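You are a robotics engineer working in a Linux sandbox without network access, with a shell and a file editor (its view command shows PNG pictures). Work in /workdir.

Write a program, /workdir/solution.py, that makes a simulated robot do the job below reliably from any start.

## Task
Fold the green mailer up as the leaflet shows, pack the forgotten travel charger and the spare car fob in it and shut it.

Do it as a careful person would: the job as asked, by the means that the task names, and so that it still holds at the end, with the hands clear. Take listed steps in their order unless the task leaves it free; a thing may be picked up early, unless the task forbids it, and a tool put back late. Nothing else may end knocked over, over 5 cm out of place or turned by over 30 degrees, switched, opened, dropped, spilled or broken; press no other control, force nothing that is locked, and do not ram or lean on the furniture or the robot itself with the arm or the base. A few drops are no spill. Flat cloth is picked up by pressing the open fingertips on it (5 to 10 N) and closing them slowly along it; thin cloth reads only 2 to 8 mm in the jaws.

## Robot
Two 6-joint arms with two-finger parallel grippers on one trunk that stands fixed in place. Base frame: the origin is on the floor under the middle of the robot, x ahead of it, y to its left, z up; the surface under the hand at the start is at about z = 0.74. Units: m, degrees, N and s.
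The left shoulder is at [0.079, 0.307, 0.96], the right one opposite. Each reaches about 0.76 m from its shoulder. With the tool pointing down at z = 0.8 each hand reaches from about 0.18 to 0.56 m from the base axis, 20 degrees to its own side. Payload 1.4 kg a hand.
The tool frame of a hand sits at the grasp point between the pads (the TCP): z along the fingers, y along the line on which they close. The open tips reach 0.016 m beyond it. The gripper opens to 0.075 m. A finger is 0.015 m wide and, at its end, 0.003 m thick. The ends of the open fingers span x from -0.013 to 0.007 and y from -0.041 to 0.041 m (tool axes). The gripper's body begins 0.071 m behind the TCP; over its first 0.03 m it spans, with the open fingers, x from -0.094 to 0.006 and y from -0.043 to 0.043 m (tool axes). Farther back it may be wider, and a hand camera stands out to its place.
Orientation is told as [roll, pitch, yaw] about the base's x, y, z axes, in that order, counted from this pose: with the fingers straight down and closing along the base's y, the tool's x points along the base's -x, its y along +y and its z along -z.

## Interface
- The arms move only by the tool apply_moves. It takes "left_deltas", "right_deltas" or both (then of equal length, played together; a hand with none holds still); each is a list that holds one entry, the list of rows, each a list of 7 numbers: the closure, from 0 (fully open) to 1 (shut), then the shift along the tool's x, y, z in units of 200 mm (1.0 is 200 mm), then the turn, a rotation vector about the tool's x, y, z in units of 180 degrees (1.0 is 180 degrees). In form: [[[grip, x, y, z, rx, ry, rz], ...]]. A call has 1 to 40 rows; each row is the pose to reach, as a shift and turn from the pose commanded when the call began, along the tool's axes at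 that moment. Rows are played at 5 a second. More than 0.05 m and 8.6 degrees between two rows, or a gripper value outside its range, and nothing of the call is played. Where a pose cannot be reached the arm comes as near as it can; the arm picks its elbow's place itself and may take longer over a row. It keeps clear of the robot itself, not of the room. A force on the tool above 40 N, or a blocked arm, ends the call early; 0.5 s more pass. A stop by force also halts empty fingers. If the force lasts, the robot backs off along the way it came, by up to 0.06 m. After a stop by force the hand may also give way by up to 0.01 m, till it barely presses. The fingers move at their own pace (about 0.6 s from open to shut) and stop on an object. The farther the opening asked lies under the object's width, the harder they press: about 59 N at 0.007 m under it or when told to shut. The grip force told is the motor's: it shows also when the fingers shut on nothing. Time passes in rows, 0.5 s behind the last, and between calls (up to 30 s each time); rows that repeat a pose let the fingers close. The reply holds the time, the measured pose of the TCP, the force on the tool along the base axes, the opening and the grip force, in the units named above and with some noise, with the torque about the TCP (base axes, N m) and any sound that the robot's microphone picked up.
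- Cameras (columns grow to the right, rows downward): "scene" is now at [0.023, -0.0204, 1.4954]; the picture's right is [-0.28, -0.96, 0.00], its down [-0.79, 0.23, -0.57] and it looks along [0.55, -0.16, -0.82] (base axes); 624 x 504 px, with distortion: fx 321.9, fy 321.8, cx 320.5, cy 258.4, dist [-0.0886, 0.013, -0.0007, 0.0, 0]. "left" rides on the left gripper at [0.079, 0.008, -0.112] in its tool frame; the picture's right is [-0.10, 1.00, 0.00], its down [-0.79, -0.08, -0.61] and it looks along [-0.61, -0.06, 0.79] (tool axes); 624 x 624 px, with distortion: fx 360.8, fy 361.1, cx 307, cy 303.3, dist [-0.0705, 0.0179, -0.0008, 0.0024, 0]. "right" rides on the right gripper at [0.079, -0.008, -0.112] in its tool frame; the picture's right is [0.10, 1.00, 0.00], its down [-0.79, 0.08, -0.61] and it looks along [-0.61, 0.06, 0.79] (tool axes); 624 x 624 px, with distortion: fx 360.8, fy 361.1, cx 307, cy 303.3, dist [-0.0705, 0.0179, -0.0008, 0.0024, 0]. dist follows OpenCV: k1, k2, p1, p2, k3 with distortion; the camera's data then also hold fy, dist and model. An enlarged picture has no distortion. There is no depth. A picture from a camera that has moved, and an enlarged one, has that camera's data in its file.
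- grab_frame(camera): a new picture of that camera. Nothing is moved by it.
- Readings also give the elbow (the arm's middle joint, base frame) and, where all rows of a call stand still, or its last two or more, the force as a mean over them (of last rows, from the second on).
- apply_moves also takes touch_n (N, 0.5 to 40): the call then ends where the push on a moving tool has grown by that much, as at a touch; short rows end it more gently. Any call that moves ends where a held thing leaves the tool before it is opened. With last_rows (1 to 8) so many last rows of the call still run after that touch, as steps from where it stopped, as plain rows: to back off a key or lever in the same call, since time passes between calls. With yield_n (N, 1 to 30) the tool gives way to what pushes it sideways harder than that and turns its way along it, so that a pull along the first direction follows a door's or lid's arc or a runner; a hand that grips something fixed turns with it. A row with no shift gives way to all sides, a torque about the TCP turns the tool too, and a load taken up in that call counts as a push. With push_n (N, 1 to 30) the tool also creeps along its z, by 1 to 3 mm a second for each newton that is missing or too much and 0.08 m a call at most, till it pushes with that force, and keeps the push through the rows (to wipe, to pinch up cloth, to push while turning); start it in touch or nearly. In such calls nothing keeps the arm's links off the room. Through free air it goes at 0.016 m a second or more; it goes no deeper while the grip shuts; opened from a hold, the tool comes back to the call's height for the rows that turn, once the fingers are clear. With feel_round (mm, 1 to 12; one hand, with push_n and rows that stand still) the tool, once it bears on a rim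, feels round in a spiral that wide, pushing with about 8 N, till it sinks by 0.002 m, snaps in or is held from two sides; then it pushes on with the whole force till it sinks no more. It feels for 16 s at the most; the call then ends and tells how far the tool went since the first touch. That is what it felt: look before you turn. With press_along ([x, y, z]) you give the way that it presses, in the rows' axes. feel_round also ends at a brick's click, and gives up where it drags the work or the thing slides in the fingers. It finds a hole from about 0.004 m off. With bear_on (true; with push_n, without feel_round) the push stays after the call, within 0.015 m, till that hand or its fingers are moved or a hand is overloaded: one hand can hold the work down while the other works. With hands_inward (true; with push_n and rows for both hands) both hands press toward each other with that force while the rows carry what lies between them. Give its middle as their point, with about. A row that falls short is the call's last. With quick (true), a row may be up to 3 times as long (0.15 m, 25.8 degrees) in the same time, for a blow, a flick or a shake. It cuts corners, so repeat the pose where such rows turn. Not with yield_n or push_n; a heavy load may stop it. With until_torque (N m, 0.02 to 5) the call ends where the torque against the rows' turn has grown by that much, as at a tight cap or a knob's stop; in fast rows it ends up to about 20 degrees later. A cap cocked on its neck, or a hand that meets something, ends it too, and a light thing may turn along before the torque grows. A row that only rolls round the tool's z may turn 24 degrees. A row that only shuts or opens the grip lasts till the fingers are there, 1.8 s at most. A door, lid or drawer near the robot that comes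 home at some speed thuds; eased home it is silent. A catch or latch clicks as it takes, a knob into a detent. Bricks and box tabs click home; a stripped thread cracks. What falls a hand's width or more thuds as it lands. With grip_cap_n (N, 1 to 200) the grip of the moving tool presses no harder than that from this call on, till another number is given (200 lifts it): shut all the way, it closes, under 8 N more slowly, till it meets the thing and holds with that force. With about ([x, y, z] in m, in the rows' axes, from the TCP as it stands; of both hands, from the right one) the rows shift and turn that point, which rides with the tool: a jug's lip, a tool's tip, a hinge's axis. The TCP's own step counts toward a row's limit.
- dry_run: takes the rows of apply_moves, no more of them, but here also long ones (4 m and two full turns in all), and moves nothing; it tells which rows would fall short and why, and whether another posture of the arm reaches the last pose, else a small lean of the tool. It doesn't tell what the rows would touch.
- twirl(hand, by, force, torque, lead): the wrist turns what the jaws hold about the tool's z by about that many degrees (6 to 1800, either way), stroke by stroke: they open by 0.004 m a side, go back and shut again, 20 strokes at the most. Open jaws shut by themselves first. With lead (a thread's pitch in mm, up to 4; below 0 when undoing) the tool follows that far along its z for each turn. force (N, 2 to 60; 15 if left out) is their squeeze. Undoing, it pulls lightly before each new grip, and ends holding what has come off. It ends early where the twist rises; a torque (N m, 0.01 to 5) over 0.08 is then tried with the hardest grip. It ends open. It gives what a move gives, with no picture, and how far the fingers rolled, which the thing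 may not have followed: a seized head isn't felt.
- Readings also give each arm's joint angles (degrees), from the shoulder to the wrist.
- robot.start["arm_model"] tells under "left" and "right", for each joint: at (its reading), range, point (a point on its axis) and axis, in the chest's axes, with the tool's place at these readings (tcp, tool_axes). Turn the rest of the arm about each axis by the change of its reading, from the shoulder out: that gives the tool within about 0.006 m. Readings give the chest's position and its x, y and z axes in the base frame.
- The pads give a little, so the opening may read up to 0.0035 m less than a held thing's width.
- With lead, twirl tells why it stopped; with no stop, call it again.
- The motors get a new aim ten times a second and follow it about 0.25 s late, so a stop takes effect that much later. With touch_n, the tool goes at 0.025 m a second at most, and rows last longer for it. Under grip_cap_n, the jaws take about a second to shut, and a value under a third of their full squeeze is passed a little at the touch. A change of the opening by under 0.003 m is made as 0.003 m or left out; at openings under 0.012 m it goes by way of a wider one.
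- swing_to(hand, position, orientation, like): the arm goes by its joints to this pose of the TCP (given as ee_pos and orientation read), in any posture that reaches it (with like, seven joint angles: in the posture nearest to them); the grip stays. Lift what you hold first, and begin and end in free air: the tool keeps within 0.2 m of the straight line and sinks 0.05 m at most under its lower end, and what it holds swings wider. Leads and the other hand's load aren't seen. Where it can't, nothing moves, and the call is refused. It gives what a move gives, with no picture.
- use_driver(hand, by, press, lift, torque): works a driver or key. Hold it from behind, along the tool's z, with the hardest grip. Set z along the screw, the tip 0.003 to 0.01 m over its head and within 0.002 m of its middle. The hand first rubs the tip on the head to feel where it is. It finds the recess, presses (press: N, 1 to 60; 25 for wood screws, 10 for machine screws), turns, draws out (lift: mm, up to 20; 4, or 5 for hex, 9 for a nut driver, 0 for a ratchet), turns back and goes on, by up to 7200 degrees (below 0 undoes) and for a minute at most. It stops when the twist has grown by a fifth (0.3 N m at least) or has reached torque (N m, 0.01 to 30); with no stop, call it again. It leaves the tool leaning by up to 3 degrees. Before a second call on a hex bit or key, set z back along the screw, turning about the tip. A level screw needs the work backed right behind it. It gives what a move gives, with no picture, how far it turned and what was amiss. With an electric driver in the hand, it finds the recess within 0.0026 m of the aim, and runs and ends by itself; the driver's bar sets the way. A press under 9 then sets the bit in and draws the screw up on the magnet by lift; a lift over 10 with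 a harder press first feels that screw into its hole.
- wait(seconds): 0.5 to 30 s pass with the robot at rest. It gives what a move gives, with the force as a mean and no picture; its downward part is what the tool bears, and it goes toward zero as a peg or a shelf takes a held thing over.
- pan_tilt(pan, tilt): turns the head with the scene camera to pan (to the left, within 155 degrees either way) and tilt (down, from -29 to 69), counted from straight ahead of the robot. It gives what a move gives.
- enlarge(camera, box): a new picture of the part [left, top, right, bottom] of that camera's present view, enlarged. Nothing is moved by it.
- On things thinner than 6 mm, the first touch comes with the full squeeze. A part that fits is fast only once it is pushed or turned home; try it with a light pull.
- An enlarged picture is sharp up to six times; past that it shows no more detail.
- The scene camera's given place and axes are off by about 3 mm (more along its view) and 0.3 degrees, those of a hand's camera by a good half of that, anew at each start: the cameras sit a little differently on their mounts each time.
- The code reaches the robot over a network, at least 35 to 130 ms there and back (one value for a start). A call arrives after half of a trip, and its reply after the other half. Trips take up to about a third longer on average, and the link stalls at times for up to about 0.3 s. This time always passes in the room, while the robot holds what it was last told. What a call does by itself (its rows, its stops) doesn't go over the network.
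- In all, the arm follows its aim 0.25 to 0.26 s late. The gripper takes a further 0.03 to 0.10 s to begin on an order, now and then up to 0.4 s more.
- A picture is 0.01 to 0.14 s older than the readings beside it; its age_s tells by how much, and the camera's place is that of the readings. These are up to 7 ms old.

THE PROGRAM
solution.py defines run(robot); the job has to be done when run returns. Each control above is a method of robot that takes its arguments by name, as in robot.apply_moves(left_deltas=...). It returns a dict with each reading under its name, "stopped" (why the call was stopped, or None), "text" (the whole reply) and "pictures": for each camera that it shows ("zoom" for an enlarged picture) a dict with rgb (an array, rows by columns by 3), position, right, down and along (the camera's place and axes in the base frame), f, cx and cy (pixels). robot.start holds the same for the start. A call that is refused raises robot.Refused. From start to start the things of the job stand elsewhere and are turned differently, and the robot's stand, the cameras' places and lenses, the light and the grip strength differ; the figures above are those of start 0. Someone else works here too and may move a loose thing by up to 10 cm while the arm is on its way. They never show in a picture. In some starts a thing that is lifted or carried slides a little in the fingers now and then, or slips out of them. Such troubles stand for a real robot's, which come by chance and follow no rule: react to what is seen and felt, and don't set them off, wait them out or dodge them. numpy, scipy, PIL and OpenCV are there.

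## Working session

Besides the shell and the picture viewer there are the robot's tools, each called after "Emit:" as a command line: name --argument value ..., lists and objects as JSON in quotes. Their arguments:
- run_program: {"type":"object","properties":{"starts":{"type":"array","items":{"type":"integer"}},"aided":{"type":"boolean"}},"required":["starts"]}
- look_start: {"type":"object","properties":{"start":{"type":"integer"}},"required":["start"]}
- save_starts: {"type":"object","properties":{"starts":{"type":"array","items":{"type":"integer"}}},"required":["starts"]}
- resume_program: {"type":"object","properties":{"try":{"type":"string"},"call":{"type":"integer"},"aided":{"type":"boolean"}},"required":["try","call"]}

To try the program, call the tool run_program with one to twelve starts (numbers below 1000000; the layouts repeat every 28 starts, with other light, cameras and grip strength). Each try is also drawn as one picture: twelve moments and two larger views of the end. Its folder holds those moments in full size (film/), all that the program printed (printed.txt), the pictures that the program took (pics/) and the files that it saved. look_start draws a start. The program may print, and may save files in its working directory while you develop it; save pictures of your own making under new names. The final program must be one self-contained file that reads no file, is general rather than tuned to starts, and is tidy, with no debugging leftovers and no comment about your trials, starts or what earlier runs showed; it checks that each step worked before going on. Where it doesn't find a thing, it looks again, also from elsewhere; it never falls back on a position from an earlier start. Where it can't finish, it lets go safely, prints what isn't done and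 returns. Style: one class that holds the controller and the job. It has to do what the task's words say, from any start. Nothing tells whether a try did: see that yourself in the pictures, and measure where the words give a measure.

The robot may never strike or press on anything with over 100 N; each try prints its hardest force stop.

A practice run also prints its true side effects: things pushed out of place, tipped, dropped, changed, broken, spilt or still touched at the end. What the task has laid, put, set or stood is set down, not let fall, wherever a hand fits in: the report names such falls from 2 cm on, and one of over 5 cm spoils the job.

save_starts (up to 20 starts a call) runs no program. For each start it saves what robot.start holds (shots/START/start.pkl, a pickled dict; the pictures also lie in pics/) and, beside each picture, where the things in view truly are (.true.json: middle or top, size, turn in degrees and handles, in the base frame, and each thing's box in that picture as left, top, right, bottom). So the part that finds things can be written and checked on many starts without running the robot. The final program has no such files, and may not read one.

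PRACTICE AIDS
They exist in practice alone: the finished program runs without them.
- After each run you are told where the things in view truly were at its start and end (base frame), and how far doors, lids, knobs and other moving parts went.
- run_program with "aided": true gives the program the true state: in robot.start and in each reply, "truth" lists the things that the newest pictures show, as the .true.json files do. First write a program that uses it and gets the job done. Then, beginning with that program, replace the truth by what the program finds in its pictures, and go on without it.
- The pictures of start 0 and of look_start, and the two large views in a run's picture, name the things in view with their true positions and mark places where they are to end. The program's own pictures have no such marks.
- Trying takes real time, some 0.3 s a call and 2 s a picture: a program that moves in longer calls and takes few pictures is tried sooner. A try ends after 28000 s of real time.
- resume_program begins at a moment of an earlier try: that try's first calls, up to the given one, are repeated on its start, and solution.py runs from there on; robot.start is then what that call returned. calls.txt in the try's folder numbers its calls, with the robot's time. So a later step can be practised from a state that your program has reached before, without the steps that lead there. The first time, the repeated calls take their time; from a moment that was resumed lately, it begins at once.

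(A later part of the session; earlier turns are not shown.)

```bash
cd /workdir; ls; wc -l src/*
```

```text
build.sh
dev
job.py
mkdev.sh
pics
runs
shots
solution.py
src
start0
tmp
  187 src/a_head.py
  338 src/b_arms.py
  333 src/c_eyes.py
  257 src/d_track.py
  474 src/e_fold.py
   75 src/f_job.py
 1664 total
```

```bash
cd /workdir; cat src/a_head.py src/b_arms.py
```

```text
"""Fold the green mailer, pack the travel charger and the car fob in it and shut it.

Lengths are in mm, angles in degrees and forces in N. Paths are given in the mailer's frame (u to
its right, v toward the lid, z up from the table). Each is written for the right hand and is
mirrored when the left hand runs it.
"""
import re
from collections import namedtuple
from itertools import product

import cv2
import numpy as np
from scipy.ndimage import binary_fill_holes, map_coordinates
from scipy.optimize import least_squares
from scipy.spatial.transform import Rotation

HANDS = ("left", "right")
OTHER = {"left": "right", "right": "left"}
SIDE = {"left": -1, "right": 1}
U, V, UP = np.eye(3)
TABLE = 740.0
AHEAD = {"x": 0.0, "y": 0.0, "yaw": -90.0}  # the frame of a mailer that faces the robot from its foot

TIP = 16.0  # the fingertips lie this far beyond the TCP
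PALM = (6, 0, -71)  # the edge of the gripper's body between the fingers' roots, on the camera's side
OPEN = 75.0
FULL_GRIP, ITEM_GRIP, LIGHT_GRIP = 200, 25, 8
HEAD_TILT = 60
JOINTS = [0, 1, 3, 4, 5, 6]  # the entries of a joint reading that belong to real joints
STIFFNESS = 1000 * np.array([75, 75, 70, 10.5, 11, 10])  # of these joints, in N mm per radian

CARD = 3.0
HALF_WIDTH, HALF_DEPTH, WALL, RIM, LID, TUCK = 96.2, 57.5, 67.1, 6.9, 111.7, 59.7
ITEMS = {"charger": (50, 42, 20), "fob": (74, 36, 17)}
SQUARE_GRIPS = {"charger": (0, 90), "fob": (0,)}  # the hand's turns at which an item fits between the jaws

# A waypoint: `point` of the tool is to be `at` a place and to push there with `force`.
Way = namedtuple("Way", "at axes gap point force", defaults=(0.0, (0, 0, TIP), (0, 0, 0)))
Hold = namedtuple("Hold", "hand part way frame")
Step = namedtuple("Step", "what action ranges test tries", defaults=({}, None, 3))

# Poses (u, v, z and the arguments of `tool`) from which the hands' cameras look at the flat mailer.
FIRST_SIGHTS = ((140, 380, 84, -60), (140, 400, 84, 0), (160, 380, 84, -90, 0, 35), (120, 420, 104, -50, 25),
                (140, 320, 84, -100))
SECOND_SIGHTS = ((200, 390, 70, -90, 0, 55), (170, 400, 120, 0, 30), (110, 380, 110, -90, 25))


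def vec(*values):
    return np.array(values, float)


def unit(vector):
    return vector / np.maximum(np.linalg.norm(vector, axis=-1, keepdims=True), 1e-9)


def wrap(angle):
    return (angle + 180) % 360 - 180


def heading(angle):
    return vec(np.cos(np.radians(angle)), np.sin(np.radians(angle)), 0)


def bearing(vector):
    return np.degrees(np.arctan2(vector[1], vector[0]))


def spin(axis, angle=1.0):
    """The matrix that turns about `axis` by `angle` times the axis' length."""
    return cv2.Rodrigues(np.radians(angle) * np.asarray(axis, float))[0]


def turn_of(matrix):
    return np.degrees(Rotation.from_matrix(matrix).as_rotvec())


def tool(camera, lean=0.0, tilt=0.0, toward=0.0):
    """Fingers down with the camera on bearing `camera`; the hand leans toward the camera by
    `lean` and then toward the bearing `toward` by `tilt`."""
    upright = np.column_stack([heading(camera), heading(camera - 90), -UP])
    return spin(heading(toward + 90), tilt) @ spin(heading(camera + 90), lean) @ upright


def shifted(way, *offset):
    """The waypoint moved by an offset and without its push."""
    return way._replace(at=way.at + vec(*offset), force=(0, 0, 0))


def backed(way, distance):
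    """The waypoint drawn back along the fingers."""
    return shifted(way, *(-distance * way.axes[:, 2]))


def turned(way, matrix, centre):
    return way._replace(at=matrix @ (way.at - vec(*centre)) + centre, axes=matrix @ way.axes)


def mirrored(way):
    world, hand = vec(-1, 1, 1), vec(1, -1, 1)
    return Way(world * way.at, world[:, None] * way.axes * hand, way.gap, hand * way.point,
               world * way.force)


def along_chain(direction, hinge, lengths, angles, distance):
    """The point at a distance along the outer face of panels that are folded up one after the other
    from a hinge of the base, and the inward normal there."""
    point, slope = hinge * direction + CARD / 2 * UP, 0.0
    for length, angle in zip((*lengths, np.inf), angles):
        slope += np.radians(angle)
        point = point + min(distance, length) * (np.cos(slope) * direction + np.sin(slope) * UP)
        distance -= length
        if distance <= 0:
            break
    inward = np.cos(slope) * UP - np.sin(slope) * direction
    return point - CARD / 2 * inward, inward


def sprung_back(bends):
    """The angles at which creases come to rest after they have been bent this far."""
    return 0.6 * (vec(*bends) - 11)


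def on_lid(way, back, lid, tuck=0.0):
    """A waypoint given for an upright back wall, lid and tuck flap, moved along with their creases."""
    for angle, height in ((tuck, WALL + LID), (lid, WALL), (back - 90, 0)):
        way = turned(way, spin(U, angle), (0, HALF_DEPTH, CARD / 2 + height))
    return way


def cut_pattern():
    """The mailer's panels: name -> (parent, point on the crease, direction away from it, outline)."""
    def both(half):
        return half + [(-u, v) for u, v in half[::-1]]

    panels = {
        "base": (None, None, None, both([(96.2, -57.5), (96.2, 57.5)])),
        "front": ("base", -57.5 * V, -V, both([(93, -123.1), (93, -57.5)])),
        "back": ("base", 57.5 * V, V, both([(93, 57.5), (93, 124.6)])),
        "lid": ("back", 124.6 * V, V, both([(84.8, 124.6), (84.8, 236.3)])),
        "tuck": ("lid", 236.3 * V, V, both([(80, 236.3), (80, 276), (77, 286), (70, 293), (60, 296)])),
    }
    ear = [(93, 60.5), (142.5, 60.5), (145.8, 64), (145.8, 107.5), (121, 121), (93, 122.5)]
    flaps = {
        "front ear": ("front", [(u, -v) for u, v in ear[::-1]]),
        "back ear": ("back", ear),
        "wing": ("lid", [(84.8, 126.5), (95, 127.5), (105, 132), (115, 139.5), (125, 150), (134, 161),
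                         (142.3, 173.5), (142.3, 208.5), (84.8, 228.5)]),
        "outer": ("base", [(96.2, -58.5), (163.3, -58.5), (163.3, 58.5), (96.2, 58.5)]),
        "rim": ("{} outer", [(163.3, -54.7), (170.2, -54.7), (170.2, 54.7), (163.3, 54.7)]),
        "inner": ("{} rim", [(170.2, -54.7), (234.5, -51.5), (234.5, 51.5), (170.2, 54.7)]),
    }
    for hand, sign in SIDE.items():
        for name, (parent, outline) in flaps.items():
            panels[f"{hand} {name}"] = (parent.format(hand), sign * outline[0][0] * U, sign * U,
                                        [(sign * u, v) for u, v in outline[::sign]])
    return {name: (*panel[:3], np.array([(u, v, 0.0) for u, v in panel[3]]))
            for name, panel in panels.items()}


PANELS = cut_pattern()
CREASES = [name for name in PANELS if name != "base"]
CAMERA_SHIFT, CAMERA_TURN = ("dx", "dy", "dz"), ("rx", "ry", "rz")
LABEL = np.array([(-58, 145, 0), (58, 145, 0), (58, 219, 0), (-58, 219, 0)]) - CARD / 2 * UP  # outside the lid

SHOULDER = vec(307, 79, 220)
REST = Way(vec(490, 290, 200), tool(-90))
LID_CORNER = Way(vec(58, HALF_DEPTH, 164), tool(0, 45))
FRONT_WALL = Way(vec(30, -HALF_DEPTH, 43), tool(0, 35))
ASTRIDE_SIDE = Way(vec(92.3, 33, 27), tool(-90, 47), 0, (5, 0, TIP))
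BEHIND_BOX = Way(vec(160, 100, 120), tool(0, 45))
SIDE_VIEW = Way(vec(186, -30, 258), tool(0, 42))

# The stages in which a side is rolled in. Each entry holds the angles of its parts, then the hand's tilt
# and lean, the gap of the jaws and their push.
SIDE_PARTS = ("outer", "rim", "inner")
ROLL = ((((15, 6, 6), 60, 0, 0, 0.3), ((35, 10, 10), 60, 10, 0, 0.5), ((55, 18, 15), 50, 26, 0, 0.7)),
        (((75, 28, 24), 35, 40, 35, 0.8), ((88, 38, 34), 20, 45, 75, 1)),
        (((90, 46, 44), 12, 46, 75, 1.1), ((90, 57, 55), 8, 47, 75, 1.3)),
        (((90, 68, 66), 4, 47, 55, 1.5), ((90, 80, 78), 0, 47, 32, 1.5)))
# The stages in which the tuck flap is pushed in: the angles of the lid and the flap, the near finger's distance
# from the crease, the hand's push on the flap, the jaws' gap, and the far finger's push down on the lid.
TUCK_PUSHES = ((49, 73, 48, 1.3), (54, 84, 48, 2), (52, 97, 43, 2.6, 62), (50, 111, 38, 2.8, 46, 0.3),
               (56, 111, 38, 1.8, 46, 1.2), (63, 111, 37, 1, 46, 2.2), (69, 110, 34, 0.6, 43, 2.8),
               (73, 107, 30, 0.5, 42, 3.2), (75, 100, 27, 0.2, 43, 3.5), (74, 91, 28, 0, 50, 3.2))
DOUBLED = {"front ear": 90, "back ear": 90, "outer": 90, "rim": 82, "inner": 98}


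class MailerJob:
    """The two-arm controller, the eyes and the steps of the job."""

    def __init__(self, robot):
        self.robot = robot
        self.reading = robot.start
        self.arms = {hand: self.arm_model(robot.start, hand) for hand in HANDS}
        self.command = {hand: (*self.read_pose(hand), OPEN) for hand in HANDS}
        self.posture = {hand: self.arms[hand]["at"] for hand in HANDS}
        self.errors = {hand: np.zeros(15) for hand in HANDS}  # joints, stand, camera shift and turn
        self.sightings = {hand: [] for hand in HANDS}
        self.held = None  # the Hold by which one hand keeps the mailer in place for the other
        self.loads = {}  # hand -> the waypoint at which it took the item that it carries
        self.failed_grips = {hand: [] for hand in HANDS}  # waypoints at which taking an item did not work
        self.clicks = 0
        self.wood = {}
        self.marks = self.edge_marks()
        grid = np.meshgrid(np.arange(100, 900, 4.0), np.arange(-720, 720, 4.0), indexing="ij")
        self.cells = np.dstack([*grid, np.full_like(grid[0], TABLE)])
        self.overview = self.room = self.front_edge = self.back_limit = None
        self.mailer = self.goal = self.lid_hand = None
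        self.rolled = set()  # the sides whose inner wall has been rolled in
        self.fixed = set()  # the creases that are out of sight and no longer move
        self.lid_pressed = False  # whether pressing it home is the last thing that was done to the lid

    # ------------------------------------------------------------------ arms

    def call(self, name, **arguments):
        try:
            reply = getattr(self.robot, name)(**arguments)
        except self.robot.Refused as refusal:
            raise RuntimeError(f"{name} was refused: {refusal}") from None
        if "left_ee_pos" in reply:
            self.reading = reply
        for line in reply.get("text", "").splitlines():
            if line.startswith("heard"):
                self.clicks += line.count("click")
        return reply

    @staticmethod
    def arm_model(start, hand):
        model = start["arm_model"][hand]
        chest_axes, chest = np.array(start["chest axes"]), vec(*start["chest position"])
        limits = np.array(model["range"], float)[JOINTS]
        limits[2, 1] -= 7  # a fully folded elbow brings the forearm onto the upper arm
        return {
            "at": np.array(model["at"])[JOINTS],
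            "limits": limits,
            "points": 1000 * (np.array(model["point"])[JOINTS] @ chest_axes + chest),
            "axes": unit(np.array(model["axis"])[JOINTS] @ chest_axes),
            "tcp": 1000 * (model["tcp"] @ chest_axes + chest),
            "tool": Rotation.from_matrix((model["tool_axes"] @ chest_axes).T).as_matrix(),
        }

    def forward(self, hand, joints):
        """The TCP, the tool's axes and the Jacobian (per radian) at these joint angles."""
        arm = self.arms[hand]
        turn, shift, points, axes = np.eye(3), np.zeros(3), [], []
        for point, axis, change in zip(arm["points"], arm["axes"], joints - arm["at"]):
            points.append(turn @ point + shift)
            axes.append(turn @ axis)
            step = spin(axis, change)
            shift, turn = shift + turn @ (point - step @ point), turn @ step
        tcp = turn @ arm["tcp"] + shift
        return tcp, turn @ arm["tool"], np.hstack([np.cross(axes, tcp - np.array(points)), axes]).T

    def inverse(self, hand, tcp, axes):
        """Joint angles for a pose, and how many degrees they keep from their limits (below 0: out of reach)."""
        weights = vec(1, 1, 1, 200, 200, 200)
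        limits = self.arms[hand]["limits"]
        for joints in (self.posture[hand], vec(0, 30, 85, 40, 90, 0)):
            for _ in range(40):
                reached, reached_axes, jacobian = self.forward(hand, joints)
                miss = weights * np.r_[tcp - reached, np.radians(turn_of(axes @ reached_axes.T))]
                if np.linalg.norm(miss) < 0.02:
                    break
                jacobian = weights[:, None] * jacobian
                step = np.degrees(np.linalg.solve(jacobian.T @ jacobian + 10 * np.eye(6), jacobian.T @ miss))
                joints = joints + step * min(1, 20 / np.abs(step).max())
            margin = min((joints - limits[:, 0]).min(), (limits[:, 1] - joints).min())
            if np.linalg.norm(miss) < 1 and margin > -10:
                return joints, margin
        return joints, -99

    def read_pose(self, hand):
        axes = Rotation.from_euler("xyz", self.reading[f"{hand}_orientation"], degrees=True).as_matrix()
        return 1000 * vec(*self.reading[f"{hand}_ee_pos"]), axes * (-1, 1, -1)

    def read_joints(self, hand):
        return self.inverse(hand, *self.read_pose(hand))[0]

    def width(self, hand):
        return 1000 * self.reading[f"{hand}_grip_width"]

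    def site(self):
        """The mailer's frame, turned by quarter turns so that v points away from the robot."""
        return dict(self.mailer, yaw=(self.mailer["yaw"] + 45) % 90 - 135)

    def placed(self, hand, way, frame=None):
        """A waypoint of a frame (the site's if none is given), told in the frame AHEAD."""
        frame = frame or self.site()
        turn = spin(UP, SIDE[hand] * wrap(frame["yaw"] + 90))
        return way._replace(at=turn @ way.at + (-SIDE[hand] * frame["y"], frame["x"], 0),
                            axes=turn @ way.axes, force=turn @ way.force)

    def plan(self, hand, way):
        """The joint angles to ask for so that the soft arm truly gets to a waypoint of the frame AHEAD
        and pushes as told there, and their margin to the limits."""
        way, to_base = mirrored(way) if hand == "left" else way, spin(UP, -90)
        axes, force = to_base @ way.axes, to_base @ way.force
        lever, errors = axes @ way.point, self.errors[hand]
        joints, margin = self.inverse(hand, to_base @ way.at + TABLE * UP - lever - errors[6:9], axes)
        torques = self.forward(hand, joints)[2].T @ np.r_[force, np.cross(lever, force)]
        joints = joints - errors[:6] + np.degrees(torques / STIFFNESS)
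        limits = self.arms[hand]["limits"]
        return joints, margin if margin == -99 else min((joints - limits[:, 0]).min(),
                                                        (limits[:, 1] - joints).min())

    def joints_for(self, hand, way):
        """The joint angles for a waypoint of the frame AHEAD. At the end of its reach the hand leans a little."""
        axis = unit(np.cross(SHOULDER - way.at, way.axes[:, 2]))
        for lean in (0, 4, -4, 8, -8, 12, -12, 16):
            joints, margin = self.plan(hand, way._replace(axes=spin(axis, lean) @ way.axes))
            if margin > 1:
                return joints
        raise RuntimeError(f"the {hand} hand cannot reach a place on its path")

    def where(self, hand, point=(0, 0, TIP), frame=None):
        """The waypoint at which the hand truly is."""
        errors, to_ahead = self.errors[hand], spin(UP, 90)
        tcp, axes, _ = self.forward(hand, self.read_joints(hand) + errors[:6])
        point = vec(*point) * (1, SIDE[hand], 1)
        way = Way(to_ahead @ (tcp + errors[6:9] + axes @ point - TABLE * UP), to_ahead @ axes,
                  self.command[hand][2], point)
        way = mirrored(way) if hand == "left" else way
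        origin = self.placed(hand, Way(np.zeros(3), np.eye(3)), frame)
        return way._replace(at=(way.at - origin.at) @ origin.axes, axes=origin.axes.T @ way.axes)

    def move(self, paths, speed=180, frame=None, **manner):
        """Runs the hands' paths together, waypoint for waypoint."""
        goals = {}
        for hand, path in paths.items():
            goals[hand] = []
            for way in path + path[-1:] * (max(map(len, paths.values())) - len(path)):
                joints = self.posture[hand] = self.joints_for(hand, self.placed(hand, way, frame))
                goals[hand].append((*self.forward(hand, joints)[:2], way.gap))
        self.play(goals, speed, **manner)

    def rows_through(self, goals, speed, glide):
        """Cuts the way through commanded poses (TCP, axes, gap) into rows. The jaws go to each pose's gap
        at once, or on the way there with `glide`."""
        rows = {hand: [self.command[hand]] for hand in goals}
        for leg in zip(*goals.values()):
            starts = [rows[hand][-1] for hand in goals]
            turns = [turn_of(start[1].T @ goal[1]) for start, goal in zip(starts, leg)]
            count = int(np.ceil(max(1, *(np.linalg.norm(turn) / min(8, speed / 10) for turn in turns),
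                                    *(5 * np.linalg.norm(goal[0] - start[0]) / speed
                                      for start, goal in zip(starts, leg)))))
            for hand, start, goal, turn in zip(goals, starts, leg, turns):
                rows[hand] += [(start[0] + share * (goal[0] - start[0]), start[1] @ spin(turn, share),
                                start[2] + (share if glide else 1) * (goal[2] - start[2]))
                               for share in np.arange(1, count + 1) / count]
        return {hand: rows[hand][1:] for hand in goals}

    def deltas(self, rows, count):
        """The first rows of each hand in the form that the robot takes."""
        arguments = {}
        for hand in rows:
            origin, axes, _ = self.command[hand]
            arguments[f"{hand}_deltas"] = [[
                np.r_[np.clip(1 - gap / OPEN, 0, 1), (tcp - origin) @ axes / 200,
                      turn_of(axes.T @ turn) / 180].tolist() for tcp, turn, gap in rows[hand][:count]]]
        return arguments

    def play(self, goals, speed, squeeze=FULL_GRIP, glide=False, partly=False):
        """Moves through commanded poses as far as they are in reach; with `partly` that is enough. Card that
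        was caught between the fingers and comes free stops a call, but not the move."""
        rows, freed = self.rows_through(goals, speed, glide), 0
        while any(rows.values()):
            short = re.findall(r"fall short: rows? (\d+)", self.call("dry_run", **self.deltas(rows, 40))["text"])
            count = min(map(int, short), default=41) - 1
            stop = count and self.call("apply_moves", grip_cap_n=squeeze, **self.deltas(rows, count))["stopped"]
            if stop:
                row = int(re.search(r"row (\d+)|$", stop)[1] or count) - 1
                self.command.update({hand: (*self.read_pose(hand), rows[hand][row][2]) for hand in rows})
                freed += 1
                if "left the tool" not in stop or self.loads or freed > 3:
                    raise RuntimeError(f"a move was cut short: {stop}")
                rows = self.rows_through({hand: rows[hand][row:] for hand in rows}, speed, glide)
                continue
            if count:
                self.command.update({hand: rows[hand][:count][-1] for hand in rows})
                rows = {hand: rows[hand][count:] for hand in rows}
            if short:
                if partly:
                    return
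                raise RuntimeError("a pose on the way is out of reach")

    def wait(self, seconds):
        self.call("wait", seconds=seconds)

    def feel_table(self, hand, way):
        """Takes the height at which a fingertip bears on the table as that waypoint's true height."""
        self.errors[hand][8] -= np.clip(self.where(hand, way.point).at[2] - way.at[2], -6, 6)

    def stand_by(self, *hands, camera=0):
        """Brings hands that are in free air beside the mailer, out of the camera's way."""
        way = Way(vec(270, 375, 175), tool(camera, 30 + camera / 4.5))
        self.move({hand: [way] for hand in hands or HANDS}, 230, AHEAD)

    def rest(self):
        """Brings both hands from free air to the sides, so that the whole table is in view."""
        self.move(dict.fromkeys(HANDS, [REST]), 230, AHEAD)

    def settle(self, hand):
        """Swings a hand to its rest, which also makes the commanded pose known exactly."""
        joints = self.posture[hand] = self.plan(hand, REST)[0]
        tcp, axes, _ = self.forward(hand, joints)
        orientation = Rotation.from_matrix(axes * (-1, 1, -1)).as_euler("xyz", degrees=True)
        self.call("swing_to", hand=hand, position=(tcp / 1000).tolist(), orientation=orientation.tolist(),
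                  like=np.insert(joints, 2, 0).tolist())
        self.command[hand] = (tcp, axes, self.command[hand][2])

    def put_back(self, hand):
        """Sets an item that is still in the hand down where it was taken."""
        source, here = self.loads[hand], self.where(hand, frame=AHEAD)
        if self.width(hand) > 25:
            rise = 100 - here.at[2] if here.at[2] > 40 or here.at[0] < 120 else 0
            try:
                path = [shifted(here, 0, 0, rise), shifted(source, 0, 0, 16 + rise)]
                self.move({hand: path}, 150, AHEAD, squeeze=ITEM_GRIP)
                self.set_down(hand, source, AHEAD)
            except RuntimeError as trouble:
                print(f"while putting an item back, {trouble}")
        self.loads.pop(hand, None)

    def retreat(self, hand):
        """Takes the load off a hand, opens it, and draws it back along its fingers, up and aside."""
        def go(*poses):
            try:
                self.play({hand: poses}, 150, squeeze=LIGHT_GRIP, partly=True)
            except RuntimeError as trouble:
                print(f"while drawing back, {trouble}")
            return self.command[hand][0]

        (tcp, axes), gap = self.read_pose(hand), self.command[hand][2]
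        go((tcp, axes, gap), (tcp, axes, gap))
        if gap < self.width(hand) - 1:
            gap = min(OPEN, self.width(hand) + 25)
        go(*[(tcp, axes, gap)] * 3)
        if abs(tcp[1]) < 250 or tcp[2] < TABLE + 160:
            x, y, z = go((tcp - 70 * axes[:, 2], axes, gap))
            x, y, z = go((vec(min(x, 430), y, max(z, TABLE + (275 if abs(y) < 190 else 130))), axes, gap))
            go((vec(max(x, 350), -SIDE[hand] * max(280, -SIDE[hand] * y), z), axes, gap))

    def withdraw(self):
        """Lets go and takes both hands, from wherever they are, back to their rest; a holding hand goes last."""
        hands = (OTHER[self.held.hand], self.held.hand) if self.held else HANDS
        self.held = None
        for hand in hands:
            if hand in self.loads:
                self.put_back(hand)
            self.retreat(hand)
            self.settle(hand)

    # ------------------------------------------------------------------ calibration

    def true_camera(self, hand, errors, joints, mount):
        """Place and axes (as rows) of a hand's camera, given its nominal mount in the tool's frame."""
        tcp, axes, _ = self.forward(hand, joints + errors[:6])
        return (tcp + errors[6:9] + axes @ (mount[0] + errors[9:12]),
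                mount[1] @ (axes @ spin(errors[12:])).T)

    def hand_view(self, hand):
        """A picture of a hand's camera with the place that it truly has, as far as that is known."""
        picture = self.call("grab_frame", camera=hand)["pictures"][hand]
        tcp, axes = self.read_pose(hand)
        joints = self.read_joints(hand)
        mount = ((1000 * vec(*picture["position"]) - tcp) @ axes,
                 np.array([picture["right"], picture["down"], picture["along"]]) @ axes)
        place, rows = self.true_camera(hand, self.errors[hand], joints, mount)
        picture = dict(picture, position=place / 1000, right=rows[0], down=rows[1], along=rows[2])
        return dict(self.take_view(hand, picture), joints=joints, mount=mount)

    def sight_blank(self, hand):
        """Works out from the flat mailer where a hand's camera is, and notes that."""
        view = self.hand_view(hand)
        state = {**self.mailer, **dict.fromkeys(CAMERA_SHIFT + CAMERA_TURN, 0.0)}
        if len(self.sightings[hand]) < 3:
            state = self.scan(view, state, {**dict.fromkeys(CAMERA_TURN, (-10, 10)),
                                            **dict.fromkeys(CAMERA_SHIFT, (-25, 25))})
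        spread = {**dict.fromkeys(CAMERA_SHIFT, 20), **dict.fromkeys(CAMERA_TURN, 6)}
        for _ in range(2):
            state, covariance, support = self.refine(view, state, spread)
        if sum(support.values()) > 60:
            seen = self.adjusted(view, state)
            noise = covariance + np.diag(np.repeat([1.2, 0.3], 3) ** 2)
            self.sightings[hand].append((view["joints"], view["mount"], seen["place"], seen["axes"],
                                         np.linalg.inv(np.linalg.cholesky(noise))))

    def fit_errors(self, hand):
        """Fits the arm's errors to all sightings. Returns each sighting's misfit in units of its noise."""
        spread = np.repeat([2.5, 3.0, 6.0, 1.5, 0.2], 3)

        def misses(scaled):
            parts = []
            for joints, mount, place, axes, weight in self.sightings[hand]:
                model_place, model_axes = self.true_camera(hand, scaled * spread, joints, mount)
                parts.append(weight @ np.r_[place - model_place, turn_of(axes.T @ model_axes)])
            return np.concatenate(parts + [scaled])

        fit = least_squares(misses, self.errors[hand] / spread, loss="soft_l1", f_scale=2)
        self.errors[hand] = fit.x * spread
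        return np.sqrt(np.mean(fit.fun[:-15].reshape(-1, 6) ** 2, axis=1))

    def calibrate(self, poses):
        """Shows the flat mailer to both hand cameras from these poses and learns the arms' errors."""
        frame = dict(AHEAD, y=np.clip(self.mailer["y"], -90, 50))
        before, known = self.mailer, ({hand: self.sightings[hand][:] for hand in HANDS}, dict(self.errors))
        for u, v, z, *attitude in poses:
            self.move(dict.fromkeys(HANDS, [Way(vec(u, v, z), tool(*attitude))] * 3), 230, frame)
            for hand in HANDS:
                self.sight_blank(hand)
                if self.sightings[hand]:
                    self.fit_errors(hand)
        self.stand_by(camera=-90)
        self.look()
        if any(np.greater(self.apart(before), (4, 1.5))):
            self.sightings, self.errors = known
            raise RuntimeError("the mailer has been moved")
        for hand in HANDS:
            if self.sightings[hand]:
                misfit = self.fit_errors(hand)
                self.sightings[hand] = [s for s, m in zip(self.sightings[hand], misfit) if m < 2.5]
            if len(self.sightings[hand]) < 4:
                raise RuntimeError(f"the {hand} hand's camera did not make out the mailer")
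            self.fit_errors(hand)
```

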